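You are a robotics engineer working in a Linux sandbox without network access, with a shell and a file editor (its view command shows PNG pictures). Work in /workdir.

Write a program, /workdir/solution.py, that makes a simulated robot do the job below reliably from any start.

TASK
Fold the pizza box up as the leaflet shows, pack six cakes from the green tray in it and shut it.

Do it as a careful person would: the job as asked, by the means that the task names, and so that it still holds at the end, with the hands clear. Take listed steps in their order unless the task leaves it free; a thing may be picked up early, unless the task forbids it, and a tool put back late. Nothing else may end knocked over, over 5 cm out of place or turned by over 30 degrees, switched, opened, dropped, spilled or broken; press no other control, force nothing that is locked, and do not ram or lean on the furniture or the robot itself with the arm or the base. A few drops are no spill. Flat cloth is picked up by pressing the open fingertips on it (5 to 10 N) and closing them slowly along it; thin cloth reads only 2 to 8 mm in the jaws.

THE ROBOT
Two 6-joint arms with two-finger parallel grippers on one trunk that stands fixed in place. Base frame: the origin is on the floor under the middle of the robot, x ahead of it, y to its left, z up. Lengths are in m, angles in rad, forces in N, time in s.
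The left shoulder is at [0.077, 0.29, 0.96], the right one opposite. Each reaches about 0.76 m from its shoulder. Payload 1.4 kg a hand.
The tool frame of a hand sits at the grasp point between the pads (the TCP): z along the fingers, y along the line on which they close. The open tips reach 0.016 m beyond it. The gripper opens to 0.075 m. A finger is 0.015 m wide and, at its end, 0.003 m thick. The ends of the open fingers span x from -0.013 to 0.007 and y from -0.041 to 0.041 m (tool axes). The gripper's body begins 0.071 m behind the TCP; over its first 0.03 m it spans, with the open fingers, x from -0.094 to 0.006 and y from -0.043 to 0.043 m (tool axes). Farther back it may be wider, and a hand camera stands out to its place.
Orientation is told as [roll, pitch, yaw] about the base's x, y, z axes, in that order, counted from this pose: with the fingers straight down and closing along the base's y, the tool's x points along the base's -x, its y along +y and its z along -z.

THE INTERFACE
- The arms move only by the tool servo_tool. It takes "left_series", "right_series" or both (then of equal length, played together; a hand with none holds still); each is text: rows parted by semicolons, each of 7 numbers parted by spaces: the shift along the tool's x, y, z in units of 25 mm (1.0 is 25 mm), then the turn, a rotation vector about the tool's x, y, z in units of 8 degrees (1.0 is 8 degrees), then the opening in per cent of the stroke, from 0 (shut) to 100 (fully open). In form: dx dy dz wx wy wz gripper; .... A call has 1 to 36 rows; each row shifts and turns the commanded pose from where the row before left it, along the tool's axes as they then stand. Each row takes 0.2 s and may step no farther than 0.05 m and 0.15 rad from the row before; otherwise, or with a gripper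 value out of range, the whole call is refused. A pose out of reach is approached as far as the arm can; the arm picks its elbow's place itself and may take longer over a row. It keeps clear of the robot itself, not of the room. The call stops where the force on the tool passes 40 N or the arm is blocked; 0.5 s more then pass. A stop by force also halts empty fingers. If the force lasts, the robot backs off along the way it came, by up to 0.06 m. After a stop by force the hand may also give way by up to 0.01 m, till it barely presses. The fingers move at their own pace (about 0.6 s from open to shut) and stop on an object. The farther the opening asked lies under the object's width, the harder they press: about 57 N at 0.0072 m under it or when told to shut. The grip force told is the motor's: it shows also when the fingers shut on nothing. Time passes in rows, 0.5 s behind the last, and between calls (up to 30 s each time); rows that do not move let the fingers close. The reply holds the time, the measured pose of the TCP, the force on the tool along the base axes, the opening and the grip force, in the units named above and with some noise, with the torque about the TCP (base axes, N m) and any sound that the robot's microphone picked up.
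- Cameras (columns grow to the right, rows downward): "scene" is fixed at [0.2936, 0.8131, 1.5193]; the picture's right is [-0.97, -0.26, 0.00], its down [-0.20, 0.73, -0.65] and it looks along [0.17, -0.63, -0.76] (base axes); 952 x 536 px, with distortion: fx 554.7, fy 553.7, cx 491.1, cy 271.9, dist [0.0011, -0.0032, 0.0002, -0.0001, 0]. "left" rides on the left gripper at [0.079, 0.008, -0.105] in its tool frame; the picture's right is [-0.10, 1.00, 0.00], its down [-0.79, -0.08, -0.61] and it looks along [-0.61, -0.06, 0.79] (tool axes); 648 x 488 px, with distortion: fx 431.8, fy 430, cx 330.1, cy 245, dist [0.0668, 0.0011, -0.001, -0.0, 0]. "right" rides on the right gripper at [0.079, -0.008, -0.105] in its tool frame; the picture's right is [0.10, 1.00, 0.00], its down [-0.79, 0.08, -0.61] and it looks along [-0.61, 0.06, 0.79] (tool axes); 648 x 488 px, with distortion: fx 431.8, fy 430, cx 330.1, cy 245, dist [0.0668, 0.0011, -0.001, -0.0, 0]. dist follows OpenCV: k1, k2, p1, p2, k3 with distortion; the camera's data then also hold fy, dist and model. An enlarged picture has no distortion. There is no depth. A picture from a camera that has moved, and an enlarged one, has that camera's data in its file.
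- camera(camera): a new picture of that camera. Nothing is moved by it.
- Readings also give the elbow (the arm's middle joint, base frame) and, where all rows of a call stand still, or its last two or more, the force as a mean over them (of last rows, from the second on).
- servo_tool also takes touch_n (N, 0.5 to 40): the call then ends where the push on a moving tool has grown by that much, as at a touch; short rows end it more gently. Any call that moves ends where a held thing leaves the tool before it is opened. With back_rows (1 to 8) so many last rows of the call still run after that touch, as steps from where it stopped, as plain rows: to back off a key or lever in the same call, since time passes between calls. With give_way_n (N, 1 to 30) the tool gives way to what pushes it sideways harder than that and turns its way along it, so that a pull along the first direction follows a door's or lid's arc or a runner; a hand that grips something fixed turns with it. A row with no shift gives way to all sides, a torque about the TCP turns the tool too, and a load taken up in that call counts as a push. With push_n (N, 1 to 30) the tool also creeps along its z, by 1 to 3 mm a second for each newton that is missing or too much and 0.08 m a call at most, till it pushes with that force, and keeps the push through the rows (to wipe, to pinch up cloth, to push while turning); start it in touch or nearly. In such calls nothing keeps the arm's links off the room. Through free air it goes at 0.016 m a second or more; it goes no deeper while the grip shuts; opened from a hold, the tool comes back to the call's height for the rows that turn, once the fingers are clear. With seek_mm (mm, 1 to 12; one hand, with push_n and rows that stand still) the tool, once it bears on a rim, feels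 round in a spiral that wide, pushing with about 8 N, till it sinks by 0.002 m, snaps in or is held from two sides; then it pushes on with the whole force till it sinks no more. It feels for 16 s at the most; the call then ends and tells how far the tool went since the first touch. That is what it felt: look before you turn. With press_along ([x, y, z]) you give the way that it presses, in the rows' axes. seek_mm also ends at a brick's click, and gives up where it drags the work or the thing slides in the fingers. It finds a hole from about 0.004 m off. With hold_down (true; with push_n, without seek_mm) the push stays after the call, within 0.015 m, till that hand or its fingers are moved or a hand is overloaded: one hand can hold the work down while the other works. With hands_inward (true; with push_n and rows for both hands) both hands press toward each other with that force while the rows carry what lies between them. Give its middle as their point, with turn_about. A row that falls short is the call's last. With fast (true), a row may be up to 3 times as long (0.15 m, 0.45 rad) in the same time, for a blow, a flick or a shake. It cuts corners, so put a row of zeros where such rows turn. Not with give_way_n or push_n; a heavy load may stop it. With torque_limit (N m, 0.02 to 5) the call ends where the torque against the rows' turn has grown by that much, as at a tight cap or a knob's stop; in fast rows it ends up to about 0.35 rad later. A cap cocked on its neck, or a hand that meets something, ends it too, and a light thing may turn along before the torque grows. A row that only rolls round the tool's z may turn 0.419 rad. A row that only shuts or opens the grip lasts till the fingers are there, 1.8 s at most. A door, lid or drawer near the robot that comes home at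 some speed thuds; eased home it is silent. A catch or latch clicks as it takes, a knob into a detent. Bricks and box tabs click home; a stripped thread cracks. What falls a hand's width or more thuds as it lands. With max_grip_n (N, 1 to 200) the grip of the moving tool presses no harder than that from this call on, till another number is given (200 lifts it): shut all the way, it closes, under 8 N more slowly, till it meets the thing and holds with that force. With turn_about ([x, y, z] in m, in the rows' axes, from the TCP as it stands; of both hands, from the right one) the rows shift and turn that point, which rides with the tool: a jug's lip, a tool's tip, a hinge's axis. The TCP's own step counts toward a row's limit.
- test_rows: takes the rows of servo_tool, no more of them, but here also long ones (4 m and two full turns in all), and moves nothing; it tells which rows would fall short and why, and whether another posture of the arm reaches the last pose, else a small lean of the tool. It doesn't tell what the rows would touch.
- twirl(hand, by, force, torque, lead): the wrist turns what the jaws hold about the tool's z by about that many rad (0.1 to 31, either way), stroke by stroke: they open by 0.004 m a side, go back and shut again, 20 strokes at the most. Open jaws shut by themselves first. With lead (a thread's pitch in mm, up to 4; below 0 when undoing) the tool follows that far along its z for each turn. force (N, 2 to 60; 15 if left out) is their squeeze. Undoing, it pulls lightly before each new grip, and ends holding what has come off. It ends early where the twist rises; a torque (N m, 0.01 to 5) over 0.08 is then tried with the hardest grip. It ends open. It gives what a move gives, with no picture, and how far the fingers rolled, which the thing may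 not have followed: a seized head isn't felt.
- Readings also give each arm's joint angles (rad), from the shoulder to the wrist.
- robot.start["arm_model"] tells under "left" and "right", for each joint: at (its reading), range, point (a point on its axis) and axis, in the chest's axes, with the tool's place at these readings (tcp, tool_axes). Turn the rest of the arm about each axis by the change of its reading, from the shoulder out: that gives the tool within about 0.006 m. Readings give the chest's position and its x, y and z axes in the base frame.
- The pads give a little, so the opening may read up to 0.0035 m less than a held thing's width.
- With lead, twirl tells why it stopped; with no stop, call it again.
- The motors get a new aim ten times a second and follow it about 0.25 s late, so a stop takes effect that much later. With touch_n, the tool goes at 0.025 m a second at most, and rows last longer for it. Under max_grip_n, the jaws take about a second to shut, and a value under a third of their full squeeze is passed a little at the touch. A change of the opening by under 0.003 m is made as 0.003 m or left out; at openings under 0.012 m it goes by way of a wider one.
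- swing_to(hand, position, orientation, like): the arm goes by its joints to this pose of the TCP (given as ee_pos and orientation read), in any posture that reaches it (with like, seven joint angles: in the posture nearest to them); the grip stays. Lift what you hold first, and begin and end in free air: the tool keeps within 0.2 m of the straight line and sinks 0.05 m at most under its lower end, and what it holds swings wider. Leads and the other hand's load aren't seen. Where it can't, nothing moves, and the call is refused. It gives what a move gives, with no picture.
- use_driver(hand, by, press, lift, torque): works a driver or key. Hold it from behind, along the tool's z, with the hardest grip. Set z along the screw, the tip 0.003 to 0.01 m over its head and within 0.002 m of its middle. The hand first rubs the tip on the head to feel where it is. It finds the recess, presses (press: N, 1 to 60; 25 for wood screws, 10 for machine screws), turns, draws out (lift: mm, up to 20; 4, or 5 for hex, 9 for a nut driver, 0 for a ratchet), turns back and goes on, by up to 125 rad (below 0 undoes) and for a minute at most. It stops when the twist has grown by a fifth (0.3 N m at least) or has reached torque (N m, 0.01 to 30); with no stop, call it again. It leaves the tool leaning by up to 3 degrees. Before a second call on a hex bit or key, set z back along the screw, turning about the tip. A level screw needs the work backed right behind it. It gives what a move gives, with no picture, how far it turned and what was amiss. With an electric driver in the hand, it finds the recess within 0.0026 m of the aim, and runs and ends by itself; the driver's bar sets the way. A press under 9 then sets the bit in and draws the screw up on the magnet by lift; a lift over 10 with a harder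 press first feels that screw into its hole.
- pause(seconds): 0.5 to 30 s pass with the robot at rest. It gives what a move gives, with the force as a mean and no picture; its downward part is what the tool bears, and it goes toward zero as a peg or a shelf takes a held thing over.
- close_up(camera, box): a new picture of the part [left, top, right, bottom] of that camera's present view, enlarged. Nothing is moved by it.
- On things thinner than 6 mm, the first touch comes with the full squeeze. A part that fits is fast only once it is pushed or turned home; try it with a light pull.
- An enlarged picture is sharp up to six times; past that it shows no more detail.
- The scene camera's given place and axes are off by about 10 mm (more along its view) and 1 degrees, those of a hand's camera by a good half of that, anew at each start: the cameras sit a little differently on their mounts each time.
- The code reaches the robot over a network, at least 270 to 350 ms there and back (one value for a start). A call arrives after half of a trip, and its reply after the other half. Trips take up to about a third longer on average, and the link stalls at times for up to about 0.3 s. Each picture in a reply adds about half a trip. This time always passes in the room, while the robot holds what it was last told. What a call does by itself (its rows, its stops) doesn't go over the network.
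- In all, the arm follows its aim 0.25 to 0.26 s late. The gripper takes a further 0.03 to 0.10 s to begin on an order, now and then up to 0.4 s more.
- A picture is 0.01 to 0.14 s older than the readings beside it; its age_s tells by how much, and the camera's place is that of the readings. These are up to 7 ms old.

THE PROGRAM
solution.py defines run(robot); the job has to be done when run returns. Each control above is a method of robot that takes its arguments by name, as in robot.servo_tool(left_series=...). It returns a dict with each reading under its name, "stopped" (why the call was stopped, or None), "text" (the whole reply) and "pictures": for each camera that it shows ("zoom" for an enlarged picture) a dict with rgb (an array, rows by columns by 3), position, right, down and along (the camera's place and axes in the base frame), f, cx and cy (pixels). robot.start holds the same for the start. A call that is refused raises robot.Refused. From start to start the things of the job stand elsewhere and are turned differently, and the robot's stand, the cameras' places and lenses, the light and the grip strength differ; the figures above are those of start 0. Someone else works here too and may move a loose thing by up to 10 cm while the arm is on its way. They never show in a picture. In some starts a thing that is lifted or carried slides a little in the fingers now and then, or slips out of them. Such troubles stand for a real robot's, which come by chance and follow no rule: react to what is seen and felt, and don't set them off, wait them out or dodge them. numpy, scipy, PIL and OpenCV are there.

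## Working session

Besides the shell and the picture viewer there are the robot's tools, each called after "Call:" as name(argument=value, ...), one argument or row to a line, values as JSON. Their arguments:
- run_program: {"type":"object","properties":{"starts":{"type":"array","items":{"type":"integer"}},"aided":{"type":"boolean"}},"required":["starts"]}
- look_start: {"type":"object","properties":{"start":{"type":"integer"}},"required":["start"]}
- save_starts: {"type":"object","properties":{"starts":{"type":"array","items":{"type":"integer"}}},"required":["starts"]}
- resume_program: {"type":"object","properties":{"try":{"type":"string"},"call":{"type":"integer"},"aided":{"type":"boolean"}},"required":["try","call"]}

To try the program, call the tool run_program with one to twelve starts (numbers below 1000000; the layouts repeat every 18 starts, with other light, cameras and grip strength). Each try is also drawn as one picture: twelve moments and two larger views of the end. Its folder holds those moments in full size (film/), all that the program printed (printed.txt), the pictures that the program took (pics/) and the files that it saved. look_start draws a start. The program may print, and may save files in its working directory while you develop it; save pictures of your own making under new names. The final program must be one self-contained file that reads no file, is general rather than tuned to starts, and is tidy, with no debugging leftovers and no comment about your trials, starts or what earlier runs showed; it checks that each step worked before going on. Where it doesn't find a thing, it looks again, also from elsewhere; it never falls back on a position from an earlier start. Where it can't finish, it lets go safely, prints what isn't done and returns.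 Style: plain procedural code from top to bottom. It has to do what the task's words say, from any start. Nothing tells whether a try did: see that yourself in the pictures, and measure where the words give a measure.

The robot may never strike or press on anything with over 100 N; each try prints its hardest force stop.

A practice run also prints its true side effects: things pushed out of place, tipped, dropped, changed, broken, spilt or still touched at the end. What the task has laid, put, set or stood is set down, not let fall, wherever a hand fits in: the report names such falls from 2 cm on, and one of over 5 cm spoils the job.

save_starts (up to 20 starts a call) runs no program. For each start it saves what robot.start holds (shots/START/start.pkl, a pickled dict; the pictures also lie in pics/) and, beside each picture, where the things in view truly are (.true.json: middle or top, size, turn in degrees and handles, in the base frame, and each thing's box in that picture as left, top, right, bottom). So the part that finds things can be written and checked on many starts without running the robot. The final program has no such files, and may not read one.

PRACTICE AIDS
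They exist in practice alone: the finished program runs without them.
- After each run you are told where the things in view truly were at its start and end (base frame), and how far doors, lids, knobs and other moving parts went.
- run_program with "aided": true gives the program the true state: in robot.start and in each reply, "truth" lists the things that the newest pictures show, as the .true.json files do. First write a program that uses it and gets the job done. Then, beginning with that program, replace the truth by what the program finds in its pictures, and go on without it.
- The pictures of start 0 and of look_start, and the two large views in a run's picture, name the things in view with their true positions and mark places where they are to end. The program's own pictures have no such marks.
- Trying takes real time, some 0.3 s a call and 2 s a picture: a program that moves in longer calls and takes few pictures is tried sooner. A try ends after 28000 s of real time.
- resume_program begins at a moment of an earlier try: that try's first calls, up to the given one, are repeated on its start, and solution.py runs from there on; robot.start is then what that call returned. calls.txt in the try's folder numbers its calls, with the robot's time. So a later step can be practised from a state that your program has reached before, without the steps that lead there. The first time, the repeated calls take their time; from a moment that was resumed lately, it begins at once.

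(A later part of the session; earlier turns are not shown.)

```bash
cd /workdir && cat dev/mot.py dev/dbg.py
```

```text
# The robot's last reply, what each hand was last told, and what is known of the work place.
S = {'left end': 0.63, 'clear': np.ones(GRID.shape[:2]), 'edge': 0.1, 'cakes': [], 'clicks': 0, 'tries': 0}
FRICTION = np.array([0.0035, 0.015, 0.011, 0.012, 0.009, 0.008])
FLEX = np.array([0.0005, 0.0005, 0.00025])


class Trouble(Exception):
    pass


def pose(tip, R, grip=0.0, push=(0, 0, 0), twist=(0, 0, 0)):
    """What a hand is to do: fingertip place, axes, opening (m), and the force and torque it is to exert."""
    return np.array(tip, float), R, grip, np.array([*push, *twist], float)


def measured(hand):
    return true_pose(hand, *read_pose(S['reply'], hand))


def resync(hand, grip):
    S['aim', hand] = pose(*measured(hand), grip)
    S['sent', hand] = read_pose(S['reply'], hand)
    S['slack', hand], S['trim', hand], S['unsure', hand] = np.zeros(6), np.zeros(3), 1.0


def take_stock(hand, reply):
    """Rows are steps from the commanded pose, which a stop changes; an arm at rest in free air shows where that pose now is."""
    sent, read = (joints(hand, *p)[0] for p in (S['sent', hand], read_pose(reply, hand)))
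    S['sent', hand] = chain(hand, sent + S['unsure', hand] * (read + S['slack', hand] - sent))[:2]
    S['unsure', hand] = max(0.2, S['unsure', hand] / 2)


def begin(robot):
    S['robot'], S['reply'] = robot, robot.start
    for hand in HANDS:
        resync(hand, min(0.075, robot.start[hand + '_grip_width']))


def readings(hand, aim):
    """The joint readings at which the hand truly is at this pose, and their margin to a limit."""
    q, margin = joints(hand, aim[0] - X[hand][6:9], aim[1])
    q = q - joint_errors(hand, q)
    return q, min(margin + 0.1, joints(hand, *chain(hand, q)[:2])[1])


def strained(hand, aim, slack=0.0):
    """The pose to ask of the soft arm so that it comes to `aim` and pushes as wanted there."""
    q = readings(hand, (aim[0] + FLEX * aim[3][:3], aim[1]))[0]
    tip, _, points, axes = chain(hand, q)
    torque = np.cross(axes, tip - points) @ aim[3][:3] + axes @ aim[3][3:]
    return pose(*chain(hand, q + torque / STIFFNESS + slack)[:2], aim[2])


def command(hand, aim):
    moved = readings(hand, aim)[0] - readings(hand, S['aim', hand])[0]
    S['slack', hand] = np.clip(S['slack', hand] + 3 * moved, -FRICTION, FRICTION)
    return strained(hand, (aim[0] + S['trim', hand], *aim[1:]), S['slack', hand])[:2]


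def between(a, b, step, turn):
    w = Rotation.from_matrix(a[1].T @ b[1]).as_rotvec()
    n = int(np.ceil(max(1e-6, np.linalg.norm(b[0] - a[0]) / step, np.linalg.norm(w) / turn, np.linalg.norm(b[3][:3] - a[3][:3]) / 3)))
    return [(a[0] + (b[0] - a[0]) * k, a[1] @ Rotation.from_rotvec(w * k).as_matrix(), a[2] + (b[2] - a[2]) * k, a[3] + (b[3] - a[3]) * k)
            for k in np.arange(1, n + 1) / n]


def through(hand, poses, step=0.03, turn=0.1):
    poses = [S['aim', hand], *poses]
    return [p for a, b in zip(poses, poses[1:]) for p in between(a, b, step, turn)]


def row(hand, aim):
    (a, A), (b, B) = S['sent', hand], command(hand, aim)
    shift = A.T @ (b - B @ TIP - a + A @ TIP)
    turn = Rotation.from_matrix(A.T @ B).as_rotvec()
    part = min(1.0, 0.049 / max(np.linalg.norm(shift), 1e-9), 0.148 / max(np.linalg.norm(turn), 1e-9))
    B = A @ Rotation.from_rotvec(turn * part).as_matrix()
    S['sent', hand], S['aim', hand] = (a - A @ TIP + A @ shift * part + B @ TIP, B), aim
    return ' '.join('%.5f' % x for x in [*shift * part / 0.025, *np.degrees(turn * part) / 8, np.clip(aim[2] / 0.00075, 0, 100)])


def play(paths, carrying=False, again=True, **options):
    """Runs the hands along their lists of poses, while a hand that has none keeps up its push.
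    A hand that presses down so hard that it takes itself for blocked eases off, and the move goes on."""
    paths = {hand: paths.get(hand, [S['aim', hand]]) for hand in HANDS if hand in paths or S['aim', hand][3].any()}
    n = max(len(path) for path in paths.values())
    paths = {hand: path + path[-1:] * (n - len(path)) for hand, path in paths.items()}
    check(paths)  #D
    series = {hand + '_series': ';'.join(row(hand, aim) for aim in path[:36]) for hand, path in paths.items()}
    reply = S['reply'] = S['robot'].servo_tool(**series, **options)
    S['clicks'] += reply['text'].count('click')
    log()  #D
    astray = [hand for hand in HANDS if reply['stopped'] or hand + ' hand out of reach' in reply['text']]
    for hand in astray:
        resync(hand, S['aim', hand][2])
    stop = re.search(r'row (\d+) \((\w+) hand.*(left the tool|was blocked)', reply['stopped'] or '')
    if stop and stop[3] == 'was blocked' and again and paths[stop[2]][-1][3][2] < -5:
        paths[stop[2]] = [(*aim[:3], 0.8 * aim[3]) for aim in paths[stop[2]]]
    elif reply['stopped'] and (carrying or not stop or stop[3] == 'was blocked'):
        raise Trouble(reply['stopped'])
    done = int(stop[1]) - 1 if stop else min(n - bool(astray and again), 36)
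    if done < n:
        play({hand: path[done:done + 1] * 2 * bool(astray) + path[done:] for hand, path in paths.items()}, carrying, not astray, **options)


def go(hand, *poses, step=0.03, turn=0.1, wait=0, **options):
    play({hand: through(hand, poses, step, turn) + [poses[-1]] * wait}, **options)


def settle(hand, *poses, **options):
    """Goes through these poses in free air and from then on makes up for what the soft arm lies off the last."""
    go(hand, *poses, wait=2, **options)
    S['trim', hand] = np.clip(S['trim', hand] + poses[-1][0] - measured(hand)[0], -0.015, 0.015)


FINGER_BALLS = [(-0.003, 0.003, -0.006, 0.006), (-0.012, 0.007, -0.03, 0.011), (-0.012, 0.012, -0.062, 0.016), (-0.04, 0.01, -0.062, 0.014),
                (-0.072, 0.01, -0.075, 0.013), (-0.01, 0.025, -0.095, 0.018), (-0.075, 0.025, -0.095, 0.018)]
HAND_BALLS = [(x, y, -0.105, 0.021) for x in (-0.014, -0.074) for y in (-0.024, 0.024)] + [
    (-0.044, 0, -0.135, 0.032), (-0.044, 0, -0.17, 0.034), (0.087, 0, -0.13, 0.024), (0.04, 0, -0.135, 0.01)]


def spheres(hand, aim):
    """Balls (x, y, z, radius) that cover the arm at this pose, from the fingertips to the shoulder."""
    tip, R, gap = aim[:3]
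    _, _, points, axes = chain(hand, joints(hand, tip, R)[0])
    balls = np.array([(x, side * (y + gap / 2), z, r) for x, y, z, r in FINGER_BALLS for side in (-1, 1)] + HAND_BALLS)
    balls[:, :3] = tip + balls[:, :3] @ R.T
    arm = [points[4] + axes[4] * 0.05 * np.sign(axes[4] @ (points[1] - points[0] + UP * 0.02))]
    arm += [points[k] + (points[k - 1] - points[k]) * (i + 1) / n for k, n in ((4, 2), (3, 6), (2, 6)) for i in range(n)]
    return np.vstack([balls, np.c_[arm, [0.048] + [0.036] * 14]])


def claimed(hand, aim):
    """The balls where the robot takes the arm to be when it is sent to this pose."""
    return spheres(hand, strained(hand, aim))


def apart(a, b):
    return (cdist(a[:, :3], b[:, :3]) - a[:, 3:] - b[:, 3]).min()


def off_card(balls, frames=None):
    turns, shifts = frames or panel_frames()
    local = np.einsum('kji,nkj->nki', turns, balls[:, None, :3] - shifts)
    return (np.linalg.norm(local - np.clip(local, *BOUNDS), axis=2) - balls[:, 3:]).min()


def off_room(balls):
    """The room that the balls leave to the trunk and the arms' mounts on it, which the robot keeps even its fingers well off,
    to the left end of the work place and to the leaflet, which leans back."""
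    x, y, z, radius = np.minimum(balls[:-8], [9, 9, 9, 0.036]).T
    trunk = np.linalg.norm(np.maximum([x - 0.164, abs(y) - 0.43, z - 0.86], 0), axis=0)
    mounts = np.linalg.norm([x - 0.06, abs(y) - 0.3, np.maximum(z - 0.96, 0)], axis=0) - 0.064
    leaflet = sample(S['clear'], (balls[None, :-8, :2] - GRID[0, 0, :2]) / CELL)[0] + 0.25 * (z - TABLE)
    return min((np.minimum(trunk, mounts) - np.maximum(radius, 0.02 * (radius > 0))).min(), (np.minimum(leaflet, S['left end'] - y) - radius).min())


def taken(hand, aim):
    """The balls of an arm at this pose, together with those of the pose that it is sent to for it."""
    return np.vstack([claimed(hand, aim), spheres(hand, aim)])


def leeway(hand, aim):
    return min(off_room(spheres(hand, aim)), off_room(claimed(hand, aim)))


import sys, pickle, copy, time, traceback
LOG, PICS, FLAGS, MOCK, AID = [], [], [], False, False
T0 = time.time()
np.set_printoptions(suppress=True, linewidth=250)
def note(*a):
    s = ' '.join(str(x) for x in a)
    if MOCK: return print(s)
    open('dbg.txt', 'a').write(s + '\n')
    if s.startswith(('TROUBLE', 'OVERRIDE', 'AGAIN')): FLAGS.append(s[:60])
def dump():
    if not MOCK: pickle.dump(dict(LOG=LOG, PICS=PICS, clear=S['clear'].astype(np.float16)), open('log.pkl', 'wb'))
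def state():
    return copy.deepcopy(({k: v for k, v in S.items() if k not in ('robot', 'reply', 'clear')}, X))
def stage(what, tried):
    note('=== %s try %d t=%.0f call %d real %.0f cpu %.0f' % (what, tried, S['reply']['time'], S.get('calls', 0), time.time() - T0, time.process_time()))
    if tried: note('AGAIN', what)
    LOG.append(({k: v for k, v in S['reply'].items() if k != 'pictures'} | {'stage': what, 'call': S.get('calls', 0)}, *state())); dump()
    if S['reply']['time'] > S.get('limit', 3300): raise SystemError('too long')
def log():
    r = S['reply']
    extra = [l for l in r['text'].split('\n') if not l.startswith(('time', 'left_', 'right_', 'chest', 'left joints', 'right joints', 'stops so far', 'hardest press')) or 'stopped' in l]
    if ''.join(extra): note('  >>', ' '.join(extra)[:260])
    LOG.append(({k: v for k, v in r.items() if k not in ('pictures', 'truth')} | {'call': -S.get('calls', 0), 'aims': [S['aim', h] for h in HANDS], 'sent': [S['sent', h] for h in HANDS], 'X': dict(X)}, None, None))
def logpic(name, r):
    if 'truth' in r: S['reply'] = dict(S['reply'], truth=r['truth']); S.setdefault('T', {}).update(truth())
    f = sys._getframe(); by = {}
    while f: by[f.f_code.co_name] = {k: f.f_locals[k] for k in ('hinges', 'guesses') if k in f.f_locals}; f = f.f_back
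    PICS.append((name, {k: v for k, v in r.items() if k != 'pictures'} | {'call': S.get('calls', 0), 'by': by}, *state()))
class Counted:
    def __init__(s, robot): s.robot, s.start = robot, robot.start
    def __getattr__(s, name):
        def call(**k):
            S['calls'] = S.get('calls', 0) + 1
            return getattr(s.robot, name)(**k)
        return call
def truth():
    return {t['name'].replace('pizza box ', '').replace('left', 'near').replace('right', 'far').replace('lid wing', 'wing'): t for t in S['reply'].get('truth', []) if t['name'] != 'cake'}
def true_box():
    b = S['T']['pizza box']; return np.array([*b['centre'][:2], (np.radians(b['yaw']) + 1.57) % np.pi - 1.57])
def ab(n): return ''.join(w[0] for w in n.split()).upper()
def show(tag='', hands=()):
    if MOCK: return
    T = truth(); r = S['reply']; s = '%s t=%.0f' % (tag, r['time'])
    if 'pizza box' in T:
        b = T['pizza box']; b = '%.0f,%.0f,%.0f/%s' % (*np.multiply(b['centre'][:2], 1000), b['yaw'], b['tilt'])
        if b != S.get('shownbox'): s += ' box ' + b
        S['shownbox'] = b
    s += ' ' + ' '.join('%s=%.0f' % (ab(n), t['now']) for n, t in T.items() if 'now' in t and abs(t['now'] - S.get('shown' + n, 0)) > 1.4 and not S.update({'shown' + n: t['now']}))
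    for h in hands:
        p, R = measured(h); o, B = box_frame(); a = S['aim', h]
        s += ' | %s d%s r%s F%s g%.0f' % (np.round(B.T @ (p - o) * 1000).astype(int), np.round(B.T @ (p - a[0]) * 1000).astype(int), np.round(B.T @ Rotation.from_matrix(R @ a[1].T).as_rotvec(degrees=True)).astype(int), np.round(B.T @ r[h + '_wrist_force']).astype(int), r[h + '_grip_width'] * 1000)
    note(s)
def peep(tag, hand):
    if not MOCK: picture(hand); show(tag, HANDS)
def info(tag, hand, plane, which=1):
    if MOCK: return
    F = S['reply'][hand + '_wrist_force']
    show('%s %s F%s' % (tag, np.round(fingertip(hand, plane, which) * 1000).astype(int), np.round(np.array([plane[1], UP]) @ F).astype(int)))
def bearings_info():
    if 'T' in S: S['gauge'] = (X['box'] - true_box()) * [1, 1, 0]
    note('bearings box', np.round(X['box'] * [1000, 1000, 57.3]), 'edge %.3f' % S['edge'], 'gauge', np.round(S.get('gauge', np.zeros(3)) * 1000))
def box_error(): return np.round((X['box'] - S['gauge'] - true_box()) * [1000, 1000, 57.3], 1)
def compare(hinges, found):
    if 'gauge' not in S:
        note('  seen', np.round(X['box'] * [1000, 1000, 57.3]), ' '.join('%s %.0f' % (ab(n), angle_of(n)) for n in hinges)); return found
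    e = box_error(); T = S['T']
    note('  seen', np.round(X['box'] * [1000, 1000, 57.3]), 'err', e, ' '.join('%s %.0f/%.0f' % (ab(n), angle_of(n), T[n]['now']) for n in NAMES[1:] if n in T and (n in hinges or abs(angle_of(n) - T[n]['now']) > 5)))
    if AID:
        if not found or (abs(e) > [12, 12, 4]).any(): note('OVERRIDE box', found); X['box'] = true_box() + S['gauge']
        for n in hinges:
            if n in T and abs(angle_of(n) - T[n]['now']) > 8: note('OVERRIDE', n); believe(n, T[n]['now'])
    return found or AID
def look_info(views):
    e = box_error() if 'gauge' in S else np.zeros(3)
    note('  look %.2f' % support(*views), [len(visible_rim(v)[0]) for v in views], 'err', e, *(np.round((measured(v['name'])[0] - supposing_arm(v['name'])) * 1000, 1) for v in views))
    if AID and 'gauge' in S and support(*views) < 0.42 and (abs(e) < [10, 10, 3]).all(): note('OVERRIDE look'); return True
def supposing_arm(h):
    now = X[h]; X[h] = S['calibrated', h]; p = measured(h)[0]; X[h] = now; return p
def cakes_info(view, found):
    T = [np.array(t['centre']) + S['gauge'] for t in S['reply'].get('truth', []) if t['name'] == 'cake' and 'gauge' in S]
    note('  cakes', len(found), 'of', len(T), [tuple(int(x) for x in np.round((c - min(T, key=lambda t: np.linalg.norm(t - c)))[:2] * 1000)) for c in found if T],
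         'in', [tuple(int(x) for x in np.round(box_frame()[1].T @ (c - on_box(0, 0)) * 1000))[:2] for c in found if np.linalg.norm(c - on_box(0, 0)) < 0.12])
def resume(robot, run, call):
    D = pickle.load(open('/workdir/runs/%s/log.pkl' % run, 'rb'))
    r, St, Xs = [l for l in D['LOG'] if l[0].get('call') == call][0]
    S.update(St); X.update(Xs); S['clear'] = D['clear'].astype(np.float32); S['robot'], S['reply'] = Counted(robot), robot.start
    note('resumed', r['stage'], r['time'], robot.start['time'])
WORST = {}
def check(paths):
    if not MOCK: return
    n = max(len(p) for p in paths.values()); P = {h: paths.get(h, [S['aim', h]] * n)[:36] for h in HANDS}
    where = '<'.join([f.name for f in traceback.extract_stack()[::-1] if f.name not in ('check', 'play', 'go', '<lambda>', '<module>', 'achieve', 'run', 'job', 'fold', '<listcomp>')][:2])
    def flag(kind, value, limit):
        if value < limit: note('  !%s %.0f' % (kind, value * 1000), where)
    flag('CLOSE', min(apart(claimed('left', a), claimed('right', b)) for a, b in zip(P['left'], P['right'])), 0.028)
    flag('NEAR', min(apart(spheres('left', a), spheres('right', b)) for a, b in zip(P['left'], P['right'])), 0.02)
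    for h in paths:
        B = [spheres(h, a) for a in P[h]]
        flag('REACH ' + h, min(readings(h, a)[1] for a in P[h]), 0.01)
        flag('LOW ' + h, min((C[14:, 2] - C[14:, 3]).min() for C in B) - TABLE, 0.02)
        flag('ROOM ' + h, min(leeway(h, a) for a in P[h]), 0.008)
        if ('travel' in where or 'park' in where) and not P[h][-1][3].any(): flag('CARD ' + h, min(off_card(C) for C in B), 0.005)
        if len(S['cakes']) and 'cake' not in where: flag('CAKE ' + h, min(apart(C, np.array([(*c[:2], c[2] + 0.012, 0.026) for c in S['cakes']])) for C in B), 0.005)
def plan_info(hand, how, aim, poses, merit):
    h = other(hand); busy = np.vstack([claimed(hand, p) for p in poses])
    hw = [x if isinstance(x, str) else round(float(x), 3) for x in how if not isinstance(x, (dict, tuple, np.ndarray))]
    note('plan %.2f' % merit, hand, hw, 'room%.0f/%.0f' % (min(leeway(hand, p) for p in poses) * 1000, leeway(h, aim) * 1000), 'm%.2f' % margin(hand, *poses), '| hold', np.round(box_frame()[1].T @ (aim[0] - on_box(0, 0)) * 1000).astype(int)[:2], 'lean%.0f' % np.degrees(np.arccos(-aim[1][2, 2])), 'm%.2f' % margin(h, aim), 'apart%.0f' % (apart(claimed(h, aim), busy) * 1000), 'card%.0f' % (off_card(spheres(h, aim)[2:]) * 1000), 'F%.0f' % aim[3][2])
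def mock_bearings():
    S['edge'] = S['mock edge']
def mock_cakes(view):
    S['cakes'] = list(S['mock cakes'])
```

```bash
cd /workdir && cat dev/act.py && cat dev/scan.py && cat dev/mock.py
```

```text
GAZE = unit([-0.36, 0.0, 0.93])
EYE = np.array([0.079, 0.0, -0.121])
OPEN = 0.075
SHOTS = {'left': [(0, -0.09, 0, 0, 15), (0.06, -0.06, -85, 0, 25), (-0.06, 0.04, -85, 0, -15), (0, 0.11, 0, 30, 0), (0, 0.06, 0, -30, 0),
                  (0.06, 0.2, 85, 0, 25), (-0.06, 0.1, 85, 0, -15), (0, 0.26, 0, 0, 0)],
         'right': [(0, -0.12, 0, 0, 15), (-0.06, -0.09, -70, 0, 10), (-0.06, -0.04, 70, 0, 10), (0, -0.04, 0, 25, 10), (0, -0.06, 0, -25, 10),
                   (-0.04, -0.12, 0, 0, -15), (0, 0.04, 0, 0, 25)]}
PARK = {'left': np.array([0.24, 0.5, 0.98]), 'right': np.array([0.26, -0.42, 0.94])}


def facing(x):
    """Axes of an upright tool whose x points this way."""
    return np.array([unit(x), cross(-UP, unit(x)), -UP]).T


def outward(hand, point):
    return unit((point - SHOULDER[hand]) * [1, 1, 0])


def best(options):
    """The option with the highest merit, which comes first in each. On a further try a near rival may win."""
    if not (options := list(options)):
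        raise Trouble('no arm reaches there')
    return max(options, key=lambda option: option[0] + 0.003 * S['tries'] * np.random.randn())


def margin(hand, *poses):
    return min(readings(hand, aim)[1] for aim in poses)


def eased(hand, aim, pivot=None, limit=60):
    """The pose, leaned toward the shoulder about its tip or a pivot as far as the arm needs to reach it."""
    pivot = aim[0] if pivot is None else pivot
    turns = (rot(cross(outward(hand, aim[0]), UP), lean) for lean in range(0, limit + 1, 2))
    poses = ((pivot + T @ (aim[0] - pivot), T @ aim[1], *aim[2:]) for T in turns)
    return next((p for p in poses if margin(hand, p) > 0.05), aim)


def viewing(hand, point, R, distance=0.3):
    return eased(hand, pose(point - R @ (EYE + GAZE * distance), R, OPEN), point)


def other(hand):
    return HANDS[hand == 'left']


def raised(hand, aim, height):
    return eased(hand, pose([*aim[0][:2], max(aim[0][2], TABLE + height)], aim[1], aim[2]))


def parked(hand):
    return pose(PARK[hand], facing(-outward(hand, PARK[hand])), S['aim', hand][2])


def route(hand, aim):
    """A way through free air to this pose, and the room that it leaves beyond what is needed."""
    start, rest, frames = pose(*S['aim', hand][:3]), taken(other(hand), S['aim', other(hand)]), panel_frames()

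    def room(p):
        balls, told = spheres(hand, p), claimed(hand, p)
        return np.array([apart(told, rest) - 0.04, off_card(balls, frames) - 0.025, min(off_room(balls), off_room(told)) - 0.015,
                         (balls[:, 2] - balls[:, 3]).min() - TABLE - 0.05, margin(hand, p) * 0.1])

    excused = np.minimum(np.minimum(room(start), room(aim)) - 0.003, 0)
    best = -np.inf, None
    for stops in [[]] + [[raised(hand, p, height) for p in (start, aim)] for height in (0.15, 0.22, 0.3)] + [
            [raised(hand, start, height), parked(hand), raised(hand, aim, height)] for height in (0.1, 0.3)]:
        q = [joints(hand, *p[:2])[0] for p in [start, *stops, aim]]
        way = [pose(*chain(hand, a + (b - a) * k)[:2], aim[2]) for a, b in zip(q, q[1:])
               for k in np.linspace(0, 1, 2 + int(np.linalg.norm((b - a) * [1.3, 1.3, 1, 1, 1, 1]) / 0.13))[1:]]
        best = max(best, (min((room(p) - excused).min() for p in way), way), key=lambda option: option[0])
        if best[0] >= 0:
            break
    return best[::-1]


def park(hand):
    S['trim', hand] = np.zeros(3)
    go(hand, *route(hand, parked(hand))[0], step=0.045, turn=0.145)


def make_room(hand, aim, needed=False):
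    """Parks the other arm if it is idle and in the way of this pose."""
    idle = S['aim', other(hand)]
    if not idle[3].any() and (needed or apart(claimed(hand, aim), claimed(other(hand), idle)) < 0.033):
        park(other(hand))


def travel(hand, aim, *then, **options):
    """Goes to a pose through free air, and on through further poses in straight lines."""
    make_room(hand, aim, route(hand, aim)[1] < 0)
    way, room = route(hand, aim)
    S['trim', hand] = np.zeros(3)
    if room < -0.005: note('TIGHT route', hand, round(room * 1000))  #D
    go(hand, *way, *then, step=0.045, turn=0.145, **options)


def picture(name):
    reply = {**S['reply'], **S['robot'].camera(camera=name)}
    logpic(name, reply)  #D
    if name in HANDS:
        take_stock(name, reply)
    return reply


def snap(name):
    reply = picture(name)
    return view_of(name, reply['pictures'][name], reply)


def overview(hand, point, back, distance):
    """A picture of this point from above, taken from farther off where the card is in the way, or an arm that holds it."""
    def merit(aim):
        return min(apart(taken(hand, aim), taken(other(hand), rest)), 0.05) * rest[3].any() + min(off_card(spheres(hand, aim)), 0.03) + min(margin(hand, aim), 0)

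    out, rest = outward(hand, point), S['aim', other(hand)]
    travel(hand, max((viewing(hand, point + [0, aside, 0], rot(out, -300 * aside) @ rot(cross(out, UP), back) @ facing(-out), distance + more)
                      for aside in (0, 0.03, 0.06, 0.09, 0.12) for more in (0, 0.025, 0.05, 0.075)), key=merit), wait=1)
    return snap(hand)


def survey(hand, pairs, ends):
    """Calibrates an arm from pictures of the flat blank."""
    replies = []
    for u, v, roll, sideways, back in SHOTS[hand]:
        point = on_box(u, v)
        out = outward(hand, point)
        aims = (viewing(hand, point, rot(out, sideways * k) @ rot(cross(out, UP), 5 + (back - 5) * k) @ rot(UP, roll) @ facing(-out)) for k in (1, 0.6, 0.2))
        if aim := next((aim for aim in aims if leeway(hand, aim) > 0.02 and margin(hand, aim) > 0.03), None):
            travel(hand, aim, wait=1)
            replies.append(picture(hand))
    views = calibrate(hand, replies, pairs, ends)
    for hand in HANDS:
        S['calibrated', hand], S['aim', hand] = X[hand], pose(*measured(hand), OPEN)
    return views


def get_bearings():
    """Finds the blank, the leaflet and the table's edge, and calibrates both arms."""
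    pictures = [view_of(name, S['reply']['pictures'][name], S['reply']) for name in ('scene', 'left')]
    for y in (0.2, 0.05, 0.35):
        if any(map(find_box, pictures)):
            S['left end'] = max(0.63, X['box'][1] + 0.47)
            find_leaflet(pictures[0])
            pairs, ends = [], []
            if (views := survey('left', pairs, ends)) and survey('right', pairs, ends):
                park('right')
                park('left')
                if MOCK: return mock_bearings()  #D
                find_edge(views)
                scene = snap('scene')
                refine([scene], {'wobble': WOBBLE * 8}, (20, 12, 6, 3))
                if support(scene) > 0.7:
                    find_leaflet(scene)
                X['wobble'] = np.zeros(6)
                bearings_info()  #D
                return
        park('right')
        view = overview('left', np.array([0.4, y, TABLE]), 10, 0.42)
        park('left')
        pictures = [snap('scene'), view]
    raise Trouble('the flat box was not found')


def inspect(*hinges, hands=HANDS[::-1], guesses=({},)):
    """Looks at the box from above, finds it anew and measures these hinges."""
    for back, distance in (15, 0.36), (0, 0.44), (30, 0.4):
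        middle = placed(RIM, RIM_PANEL)[np.isin(RIM_PANEL, [0, *map(NAMES.index, hinges)])].mean(0)
        views = [overview(hand, middle - 0.02 * outward(hand, middle), back, distance) for hand in hands]
        if MOCK: return  #D
        found = locate(views, hinges, guesses)
        found = compare(hinges, found)  #D
        X.update({hand: S['calibrated', hand] for hand in hands})
        if found:
            return
    raise Trouble('the box was lost from sight')


def look(*hands):
    """A last look from just over the work."""
    if MOCK: return  #D
    views = [snap(hand) for hand in hands]
    X.update({hand: S['calibrated', hand] for hand in hands})
    fit(views, [], np.array([0.003, 0.003, 0.02]), (10, 6, 3))
    if look_info(views): return  #D
    if support(*views) < 0.42:
        raise Trouble('the box is not where it was')


def note_cakes(view):
    """Brings the list of cakes up to date where this view shows the table."""
    found = cakes_in(view)
    if MOCK: return mock_cakes(view)  #D
    cakes_info(view, found)  #D
    for cake in S['cakes']:
        shown = sample(view['open'], project(view, cake + CUBE[None] * [0.02, 0.02, 0] + UP * 0.028)).all()
        if not shown and all(np.linalg.norm(cake - fresh) > 0.04 for fresh in found):
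            found.append(cake)
    S['cakes'] = found


def find_cakes():
    """Looks over the table to the right of the box, and farther round, till six cakes are known."""
    for shift in (0, 0), (0, 0), (-0.09, 0), (0.07, -0.08), (0.07, 0.1), (-0.05, -0.14), (-0.05, 0.18):
        loose = [cake for cake in S['cakes'] if np.linalg.norm(cake - on_box(0, 0)) > 0.13]
        middle = np.mean(loose, 0) if loose else np.array([0.42, max(X['box'][1] - 0.36, -0.25), TABLE])
        point = np.clip(middle + [*shift, 0], [0.3, -0.35, 0], [0.6, 0.2, 1])
        note_cakes(overview('right', point, 10, 0.4))
        if len(S['cakes']) == 6:
            return
    raise Trouble('six cakes were not found')
"""python3 dev/scan.py LAYOUT 'xs' 'ys' 'yaws' steps: merit of each step's plan by box place, with the place's own room"""
import sys,itertools,io,contextlib; sys.path.insert(0,'/workdir/dev')
import numpy as np, mock
from multiprocessing import Pool
class Done(Exception): pass
k=int(sys.argv[1]); G,r=mock.world(k); S,X=G['S'],G['X']
with contextlib.redirect_stdout(io.StringIO()):
    G['begin'](r); G['get_bearings']()
S['tray']=np.array(S['mock cakes'])
def plan_info(hand,how,aim,poses,merit): raise Done(merit,hand[0],G['margin'](hand,*poses),[x for x in how if isinstance(x,(int,float))])
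G['plan_info']=plan_info; G['better_place']=lambda *a:None
N,F='near','far'
ST={'bn':({},lambda:G['break_side'](N)),'bf':({},lambda:G['break_side'](F)),'sn':({'near side':9,'far side':9},lambda:G['fold_side'](N)),'sf':({'near side':87,'far side':9},lambda:G['fold_side'](F))}
A={'near side':92,'far side':92,**{a+b:-42 for a in ('near ','far ') for b in ('front ear','back ear')}}
ST['en']=(dict(A),lambda:G['fold_ear'](N,'front')); A['near front ear']=82; ST['ef']=(dict(A),lambda:G['fold_ear'](F,'front')); A['far front ear']=82
ST['tb']=(dict(A),G['break_front']); A['front wall']=8; ST['rf']=(dict(A),G['raise_front']); A['front wall']=44; ST['ro']=(dict(A),G['roll_front'])
def be(u): G['fold_ear'](F if u>0 else N,'back')
A.update({n:90 for n in ('front wall','wall top','inner wall')}); ST['kn']=(dict(A),lambda:be(-1)); A['near back ear']=90; ST['kf']=(dict(A),lambda:be(1)); A['far back ear']=90; ST['li']=(dict(A),G['raise_lid'])
def one(p):
    out=[]
    for s in sys.argv[5].split(','):
        for n in G['NAMES'][1:]: G['believe'](n,ST[s][0].get(n,0))
        X['box']=np.array([p[0],p[1],np.radians(p[2])])
        if not out:
            pts=G['placed'](G['RIM'],G['RIM_PANEL']); room=min(G['off_room'](np.c_[pts,np.zeros(len(pts))]),G['cdist'](pts[:,:2],S['tray'][:,:2]).min()-.06)
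            if room<float(sys.argv[6] if len(sys.argv)>6 else .005): return
        try: ST[s][1]()
        except Done as d: m,h,mg,how=d.args; out.append('%s %5.2f %s%3d'%(s,m,h,how[2] if len(how)>2 and s not in('en','ef','kn','kf') else 0))
        except G['Trouble']: out.append('%s  none     '%s)
    return '%.2f %.2f %3d room%s | '%(*p,np.round(G['box_room']()*1000))+' | '.join(out)
with Pool(2) as P:
    for l in P.imap(one,list(itertools.product(*[eval('['+a+']') for a in sys.argv[2:5]]))):
        if l: print(l,flush=True)
"""dry run with perfect arms and no vision: python3 dev/mock.py 'starts' -> /tmp/mock/START.txt, prints the flags"""
import sys,pickle,os,io,contextlib,numpy as np,cv2,re
from scipy.spatial.transform import Rotation as Ro
from multiprocessing import Pool
EDGE=[.23,.35,.19,.24,.28,.29,.25,.19,.165,.23,.24,.18,.22,.19,.18,.28,.24,.19]
TRAY={12:(.4,-.15,0),0:(.457,-.142,24),1:(.545,-.171,-91),2:(.351,-.259,-146),4:(.494,-.113,-58),7:(.43,-.146,-135),8:(.351,-.077,121),9:(.459,-.293,-116),11:(.378,-.109,-70),14:(.427,-.163,89),15:(.525,-.057,-9),16:(.462,-.143,-174),17:(.386,-.189,103)}
SRC=open('/workdir/solution.py').read()
class Robot:
    class Refused(Exception): pass
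    def __init__(s,k,G):
        s.G=G; s.start=pickle.load(open(f'/workdir/shots/{k}/start.pkl','rb')); s.start.pop('truth',None); s.r={k:v for k,v in s.start.items() if k!='pictures'}; s.r.update(text='',stopped=None); s.t=0; s.n=0; s.pics=0
    def servo_tool(s,**k):
        s.n+=1; G=s.G
        for h in G['HANDS']:
            if h+'_series' in k:
                tip,R=G['read_pose'](s.r,h); p=tip-R@G['TIP']; rows=k[h+'_series'].split(';'); assert len(rows)<=36
                for row in rows:
                    x=np.array(row.split(),float); assert np.isfinite(x).all(); p=p+R@x[:3]*.025; R=R@G['turned'](np.radians(x[3:6]*8))
                s.r=dict(s.r,**{h+'_ee_pos':list(p),h+'_orientation':list(Ro.from_matrix(R@G['DOWN'].T).as_euler('xyz')),h+'_grip_width':x[6]*.00075})
        s.t+=len(rows)*.2+.9; s.r['time']=s.t; return dict(s.r,pictures={})
    def camera(s,camera): s.pics+=1; s.t+=.6; return dict(text='',stopped=None,pictures={camera:s.start['pictures'][camera]})
    def pause(s,seconds): s.t+=seconds; return dict(s.r,pictures={})
def world(k):
    import json,glob
    G={'__name__':'sol'}; exec(compile(SRC,'solution.py','exec'),G); G['MOCK']=True; S=G['S']
    real=G['measured']; G['measured']=lambda h: (S['aim',h][0]+G['FLEX']*S['aim',h][3][:3],S['aim',h][1]) if ('aim',h) in S else real(h)
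    S['mock edge']=EDGE[k]; C=[]; tray=dict(centre=TRAY[k][:2],yaw=TRAY[k][2]) if k in TRAY else None
    for f in glob.glob(f'/workdir/shots/{k}/pics/*.true.json'):
        for t in (lambda j:j if isinstance(j,list) else j['things'])(json.load(open(f))):
            if t['name']=='green tray': tray=t
    a=np.radians(tray['yaw']); S['mock cakes']=[np.array([*tray['centre'][:2],.744])+G['turned']([0,0,a])@[u,v,0] for u in (-.0395,.0395) for v in (-.079,0,.079)]
    G['snap']=lambda n:G['picture'](n); G['cakes_in']=lambda v:[]; G['calibrate']=lambda *a:[None]; G['take_stock']=lambda *a:0
    return G,Robot(k,G)
def one(k):
    G,r=world(k); out=io.StringIO()
    with contextlib.redirect_stdout(out):
        try: G['run'](r)
        except Exception: import traceback; print('  !CRASH',traceback.format_exc()[-600:].replace('\n',' / '))
    os.makedirs('/tmp/mock',exist_ok=True); t=out.getvalue(); open(f'/tmp/mock/{k}.txt','w').write(t)
    res=[]; st=''; W={}
    for l in t.split('\n'):
        if l.startswith('==='): st=re.sub(r' try.*|folding the |=== ','',l)[:22]
        m=re.match(r'  !(\D+) (-?\d+) (.*)',l)
        if m and 'CRASH' not in l: key=st,m[1],m[3].split('<')[0]; W[key]=min(W.get(key,999),int(m[2]))
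        elif l.startswith('plan ') and 0!=float(l.split()[1])<(.0 if 'ear' in st or 'wing' in st or 'flap' in st else .2): W[st,l[:10],'']=''
        elif l.startswith(('TROUBLE','  !','TIGHT','SHIFT')): W[st,l[:700],'']=''
    return '%d t=%.0f calls %d pics %d: '%(k,r.t,r.n,r.pics)+'; '.join('%s: %s %s %s'%(a,b.replace('right','r').replace('left','l'),v,c) for (a,b,c),v in W.items())
if __name__=='__main__':
    with Pool(2) as P:
        for s in P.imap(one,eval('['+sys.argv[1]+']')): print(s,flush=True)
```

```bash
cd /workdir && grep -n -A40 "=== folding the far side try 0" runs/078_start14/dbg.txt | cut -c1-260 | head -70
```

```text
22:=== folding the far side try 0 t=182 call 74 real 184 cpu 30
23-SHIFT 0.13 [364. 230.   3.] [374. 230.  -8.]
24-plan 0.85 left [0.0] room114/71 m0.52 | hold [ -40 -110] lean0 m0.38 apart221 card21 F-18
25-  look 0.87 [141, 126] err [1.  0.4 1.1] [-0.8 -0.2  0. ] [ 1.4 -0.4 -0.4]
26-dragged to [374. 230.  -8.] t=235 box 373,230,-6/0 FW=-0 NS=9 | [ 13 254   4] d[-11   1   1] r[1 2 1] F[-5  1  7] g0 | [-55 -98   2] d[ 0 -1 -1] r[-1  0  0] F[ 1 -3  5] g0
27-dragged to [374. 230.  -8.] t=236 box 374,230,-7/0  | [ 23 253   4] d[0 0 1] r[1 2 1] F[-4 -1  6] g0 | [-55 -97   2] d[-1  0 -1] r[0 0 0] F[ 0 -5  6] g0
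28-locate () [1.12]
29-  seen [368. 236.  -6.] err [-0.2  0.6  1. ] 
30-plan 0.27 left [0.015, -1.0, 6.0, -1.0] room5/37 m0.34 | hold [119 -35] lean40 m0.32 apart105 card13 F-9
31-  look 0.85 [89, 76] err [ 0.7 -0.1  0.8] [-0.4 -0.3 -0. ] [-0.7  1.7  1. ]
32-  >> stopped in row 6 (right hand): the arm was blocked (hand on something outside); the commanded pose is now the measured one
33-  >> stopped in row 3 (right hand): the arm was blocked (hand on something outside); the commanded pose is now the measured one
34-TROUBLE stopped in row 3 (right hand): the arm was blocked (hand on something outside); the commanded pose is now the measured one
35-locate ('far side',) [1.06]
36-  seen [368. 235.  -6.] err [0.7 0.4 0.7] FS -1/1
37-=== folding the far side try 1 t=297 call 109 real 382 cpu 94
38-AGAIN folding the far side
39-plan 0.27 left [0.015, -1.0, 6.0, -1.0] room5/67 m0.34 | hold [119 -35] lean40 m0.34 apart62 card13 F-9
40-  look 0.74 [84, 65] err [1.3 0.4 0.6] [-0.4 -0.1 -0. ] [-0.   0.1  0.6]
41-  >> stopped in row 8 (right hand): the arm was blocked (hand on something outside); the commanded pose is now the measured one
42-  >> stopped in row 3 (right hand): the arm was blocked (hand on something outside); the commanded pose is now the measured one
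43-TROUBLE stopped in row 3 (right hand): the arm was blocked (hand on something outside); the commanded pose is now the measured one
44-locate ('far side',) [1.01]
45-  seen [368. 235.  -6.] err [0.3 0.6 0.6] FS -1/0
46-=== folding the far side try 2 t=336 call 124 real 418 cpu 98
47-AGAIN folding the far side
48-plan 0.27 left [0.015, -1.0, 6.0, -1.0] room5/38 m0.34 | hold [119 -35] lean40 m0.33 apart106 card14 F-9
49-  look 0.86 [92, 78] err [1.2 0.  0.4] [-0.1 -0.5  0.2] [-0.7  2.   1.3]
50-  >> stopped in row 8 (right hand): the arm was blocked (hand on something outside); the commanded pose is now the measured one
51-  >> stopped in row 3 (right hand): the arm was blocked (hand on something outside); the commanded pose is now the measured one
52-TROUBLE stopped in row 3 (right hand): the arm was blocked (hand on something outside); the commanded pose is now the measured one
53-locate ('far side',) [1.01]
54-  seen [367. 234.  -7.] err [0.9 0.5 0.4] FS -1/0
55-=== folding the far side try 3 t=376 call 139 real 457 cpu 102
56-AGAIN folding the far side
57-plan 0.26 left [0.015, -1.0, 6.0, -1.0] room5/38 m0.33 | hold [119 -35] lean40 m0.35 apart106 card14 F-9
58-  look 0.85 [91, 79] err [ 1.6 -0.   0.2] [-0.1 -0.3  0.1] [-0.5  1.8  1.3]
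59-  >> stopped in row 8 (right hand): the arm was blocked (hand on something outside); the commanded pose is now the measured one
60-  >> stopped in row 3 (right hand): the arm was blocked (hand on something outside); the commanded pose is now the measured one
61-TROUBLE stopped in row 3 (right hand): the arm was blocked (hand on something outside); the commanded pose is now the measured one
62-locate ('far side',) [0.99]
```

```bash
cd /workdir && cat /tmp/calls.py; python3 /tmp/calls.py 078_start14 262 290 right | cut -c1-250; cat dev/kin.py
```

```text
import glob,sys
exec(open('/workdir/solution.py').read()); exec(open('/workdir/dev/rl.py').read())
run,t0,t1=sys.argv[1],float(sys.argv[2]),float(sys.argv[3])
L,P=load(run)
for r,a,b in L:
    if 'sent' in r and t0<=r['time']<=t1:
        X.update(r['X']); s='%d t%.1f'%(-r['call'],r['time'])
        for i,h in enumerate(HANDS):
            m=read_pose(r,h); aim=r['aims'][i]
            if len(sys.argv)>4 and h not in sys.argv[4]: continue
            s+=' | sent%s read%s d%s F%s g%.0f'%(joints(h,*r['sent'][i])[0].round(2),np.delete(np.round(r[h+'_joint angles'],2),2),np.round((true_pose(h,*m)[0]-aim[0])*1000),np.round(r[h+'_wrist_force']),r[h+'_grip_width']*1000)
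        print(s, (r['stopped'] or '')[11:60])
93 t262.7 | sent[-0.57  0.03  1.88  1.21  0.05  0.03] read[-0.56  0.04  1.87  1.21  1.53  0.02] d[-1. -0. -0.] F[ 1. -2. -0.] g75 
94 t267.9 | sent[0.77 1.08 0.97 0.36 0.11 1.03] read[0.77 1.06 0.99 0.37 1.47 1.02] d[-1.  0.  0.] F[-5. -3.  1.] g0 
97 t270.4 | sent[0.77 1.17 1.04 0.22 0.1  1.03] read[0.77 1.15 1.05 0.22 1.47 1.02] d[-3.  0. -1.] F[1. 1. 1.] g0 
98 t272.8 | sent[0.79 1.28 1.1  0.35 0.11 1.  ] read[0.77 1.18 1.05 0.2  1.47 1.02] d[-8.  0. -3.] F[ 1. -1. 14.] g0 
99 t274.2 | sent[0.79 1.28 1.1  0.35 0.11 1.  ] read[0.77 1.18 1.05 0.2  1.46 1.02] d[-8.  0. -3.] F[ 2. -1. 13.] g0 
100 t276.7 | sent[0.79 1.28 1.1  0.35 0.11 1.  ] read[0.77 1.18 1.05 0.17 1.46 1.03] d[-1.  5.  6.] F[-0.  0.  1.] g0 row 6 (right hand): the arm was blocked (hand on 
101 t278.6 | sent[0.78 1.27 1.07 0.34 0.09 0.99] read[0.77 1.18 1.05 0.18 1.47 1.03] d[-1.  4.  6.] F[ 1. -1. -1.] g0 row 3 (right hand): the arm was blocked (hand on 
102 t280.4 | sent[0.77 1.18 1.05 0.18 0.11 1.03] read[0.77 1.18 1.04 0.19 1.46 1.02] d[-2.  0.  1.] F[ 0.  0. -0.] g14 
103 t282.4 | sent[0.76 0.95 1.33 0.11 0.12 1.01] read[0.76 0.98 1.3  0.18 1.46 1.01] d[-6. -4. -8.] F[2. 2. 0.] g14 
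104 t284.5 | sent[0.76 0.88 1.27 0.24 0.12 1.01] read[0.76 0.91 1.26 0.28 1.46 1.01] d[ -6.  -4. -11.] F[ 0. -1. -1.] g14 
105 t287.9 | sent[0.96 0.79 0.8  1.23 0.04 0.01] read[0.96 0.87 0.67 1.31 1.53 0.01] d[1. 1. 3.] F[ 0. -0. -1.] g75 
import itertools
import re
import numpy as np
import cv2
from scipy.optimize import least_squares
from scipy.spatial.distance import cdist
from scipy.spatial.transform import Rotation

HANDS = ('left', 'right')
SHOULDER = {'left': np.array([0.06, 0.3, 0.96]), 'right': np.array([0.06, -0.3, 0.96])}
UP = np.array([0.0, 0.0, 1.0])
DOWN = np.diag([-1.0, 1.0, -1.0])
TIP = np.array([0.0, 0.0, 0.016])
WRIST = np.array([-0.0441, 0.0, -0.1825])
STIFFNESS = np.array([80.0, 80.0, 80.0, 10.0, 10.0, 10.0])


def turned(vector):
    return cv2.Rodrigues(np.asarray(vector, float))[0]


def rot(axis, degrees):
    return turned(unit(axis) * np.radians(degrees))


def cross(a, b):
    return np.array([a[1] * b[2] - a[2] * b[1], a[2] * b[0] - a[0] * b[2], a[0] * b[1] - a[1] * b[0]])


def unit(v):
    return np.asarray(v, float) / np.linalg.norm(v)


def joints(hand, tip, R):
    """Joint angles for a fingertip pose, and the least margin to a limit (negative: out of reach)."""
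    w = tip + R @ WRIST - SHOULDER[hand]
    turn = np.arctan2(w[1], w[0])
    out = np.array([np.cos(turn), np.sin(turn), 0.0])
    pitch = np.arctan2(R[:, 2] @ out, R[2, 2]) % (2 * np.pi)
    swing = np.arcsin(np.clip(R[:, 2] @ cross(UP, out), -1, 1))
    axis = np.sin(pitch) * UP - np.cos(pitch) * out
    roll = np.arctan2(axis @ R[:, 1], -axis @ R[:, 0])
    r, h = w @ out - 0.02 - 0.074 * np.sin(pitch), w[2] - 0.074 * np.cos(pitch)
    span = np.hypot(r, h)
    bend = np.arccos(np.clip((span ** 2 - 0.264 ** 2 - 0.2522 ** 2) / (2 * 0.264 * 0.2522), -1, 1))
    lift = np.arctan2(r, h) - np.arctan2(0.2522 * np.sin(bend), 0.264 + 0.2522 * np.cos(bend))
    elbow = bend + 0.2405
    wrist = pitch - lift - elbow
    margin = min(2.059 - lift, 3.054 - elbow, 1.535 - abs(wrist), 1.535 - abs(swing), 2.059 - abs(roll), (0.5162 - span) * 8)
    return np.array([turn, lift, elbow, wrist, swing, roll]), margin


def chain(hand, q):
    """Fingertip pose, joint places and joint axes for the given joint angles."""
    out = np.array([np.cos(q[0]), np.sin(q[0]), 0.0])
    side = cross(UP, out)
    points = [SHOULDER[hand], SHOULDER[hand] + 0.02 * out]
    for length, angle in [(0.264, q[1]), (0.2522, q[1] + q[2] - 0.2405), (0.074, q[1] + q[2] + q[3])]:
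        along = np.sin(angle) * out + np.cos(angle) * UP
        points.append(points[-1] + length * along)
    axis = cross(along, side)
    z = np.cos(q[4]) * along + np.sin(q[4]) * side
    x = -np.cos(q[5]) * axis + np.sin(q[5]) * cross(axis, z)
    R = np.array([x, cross(z, x), z]).T
    return points[-1] - R @ WRIST, R, np.array(points + points[-1:]), np.array([UP, side, side, side, axis, z])
```

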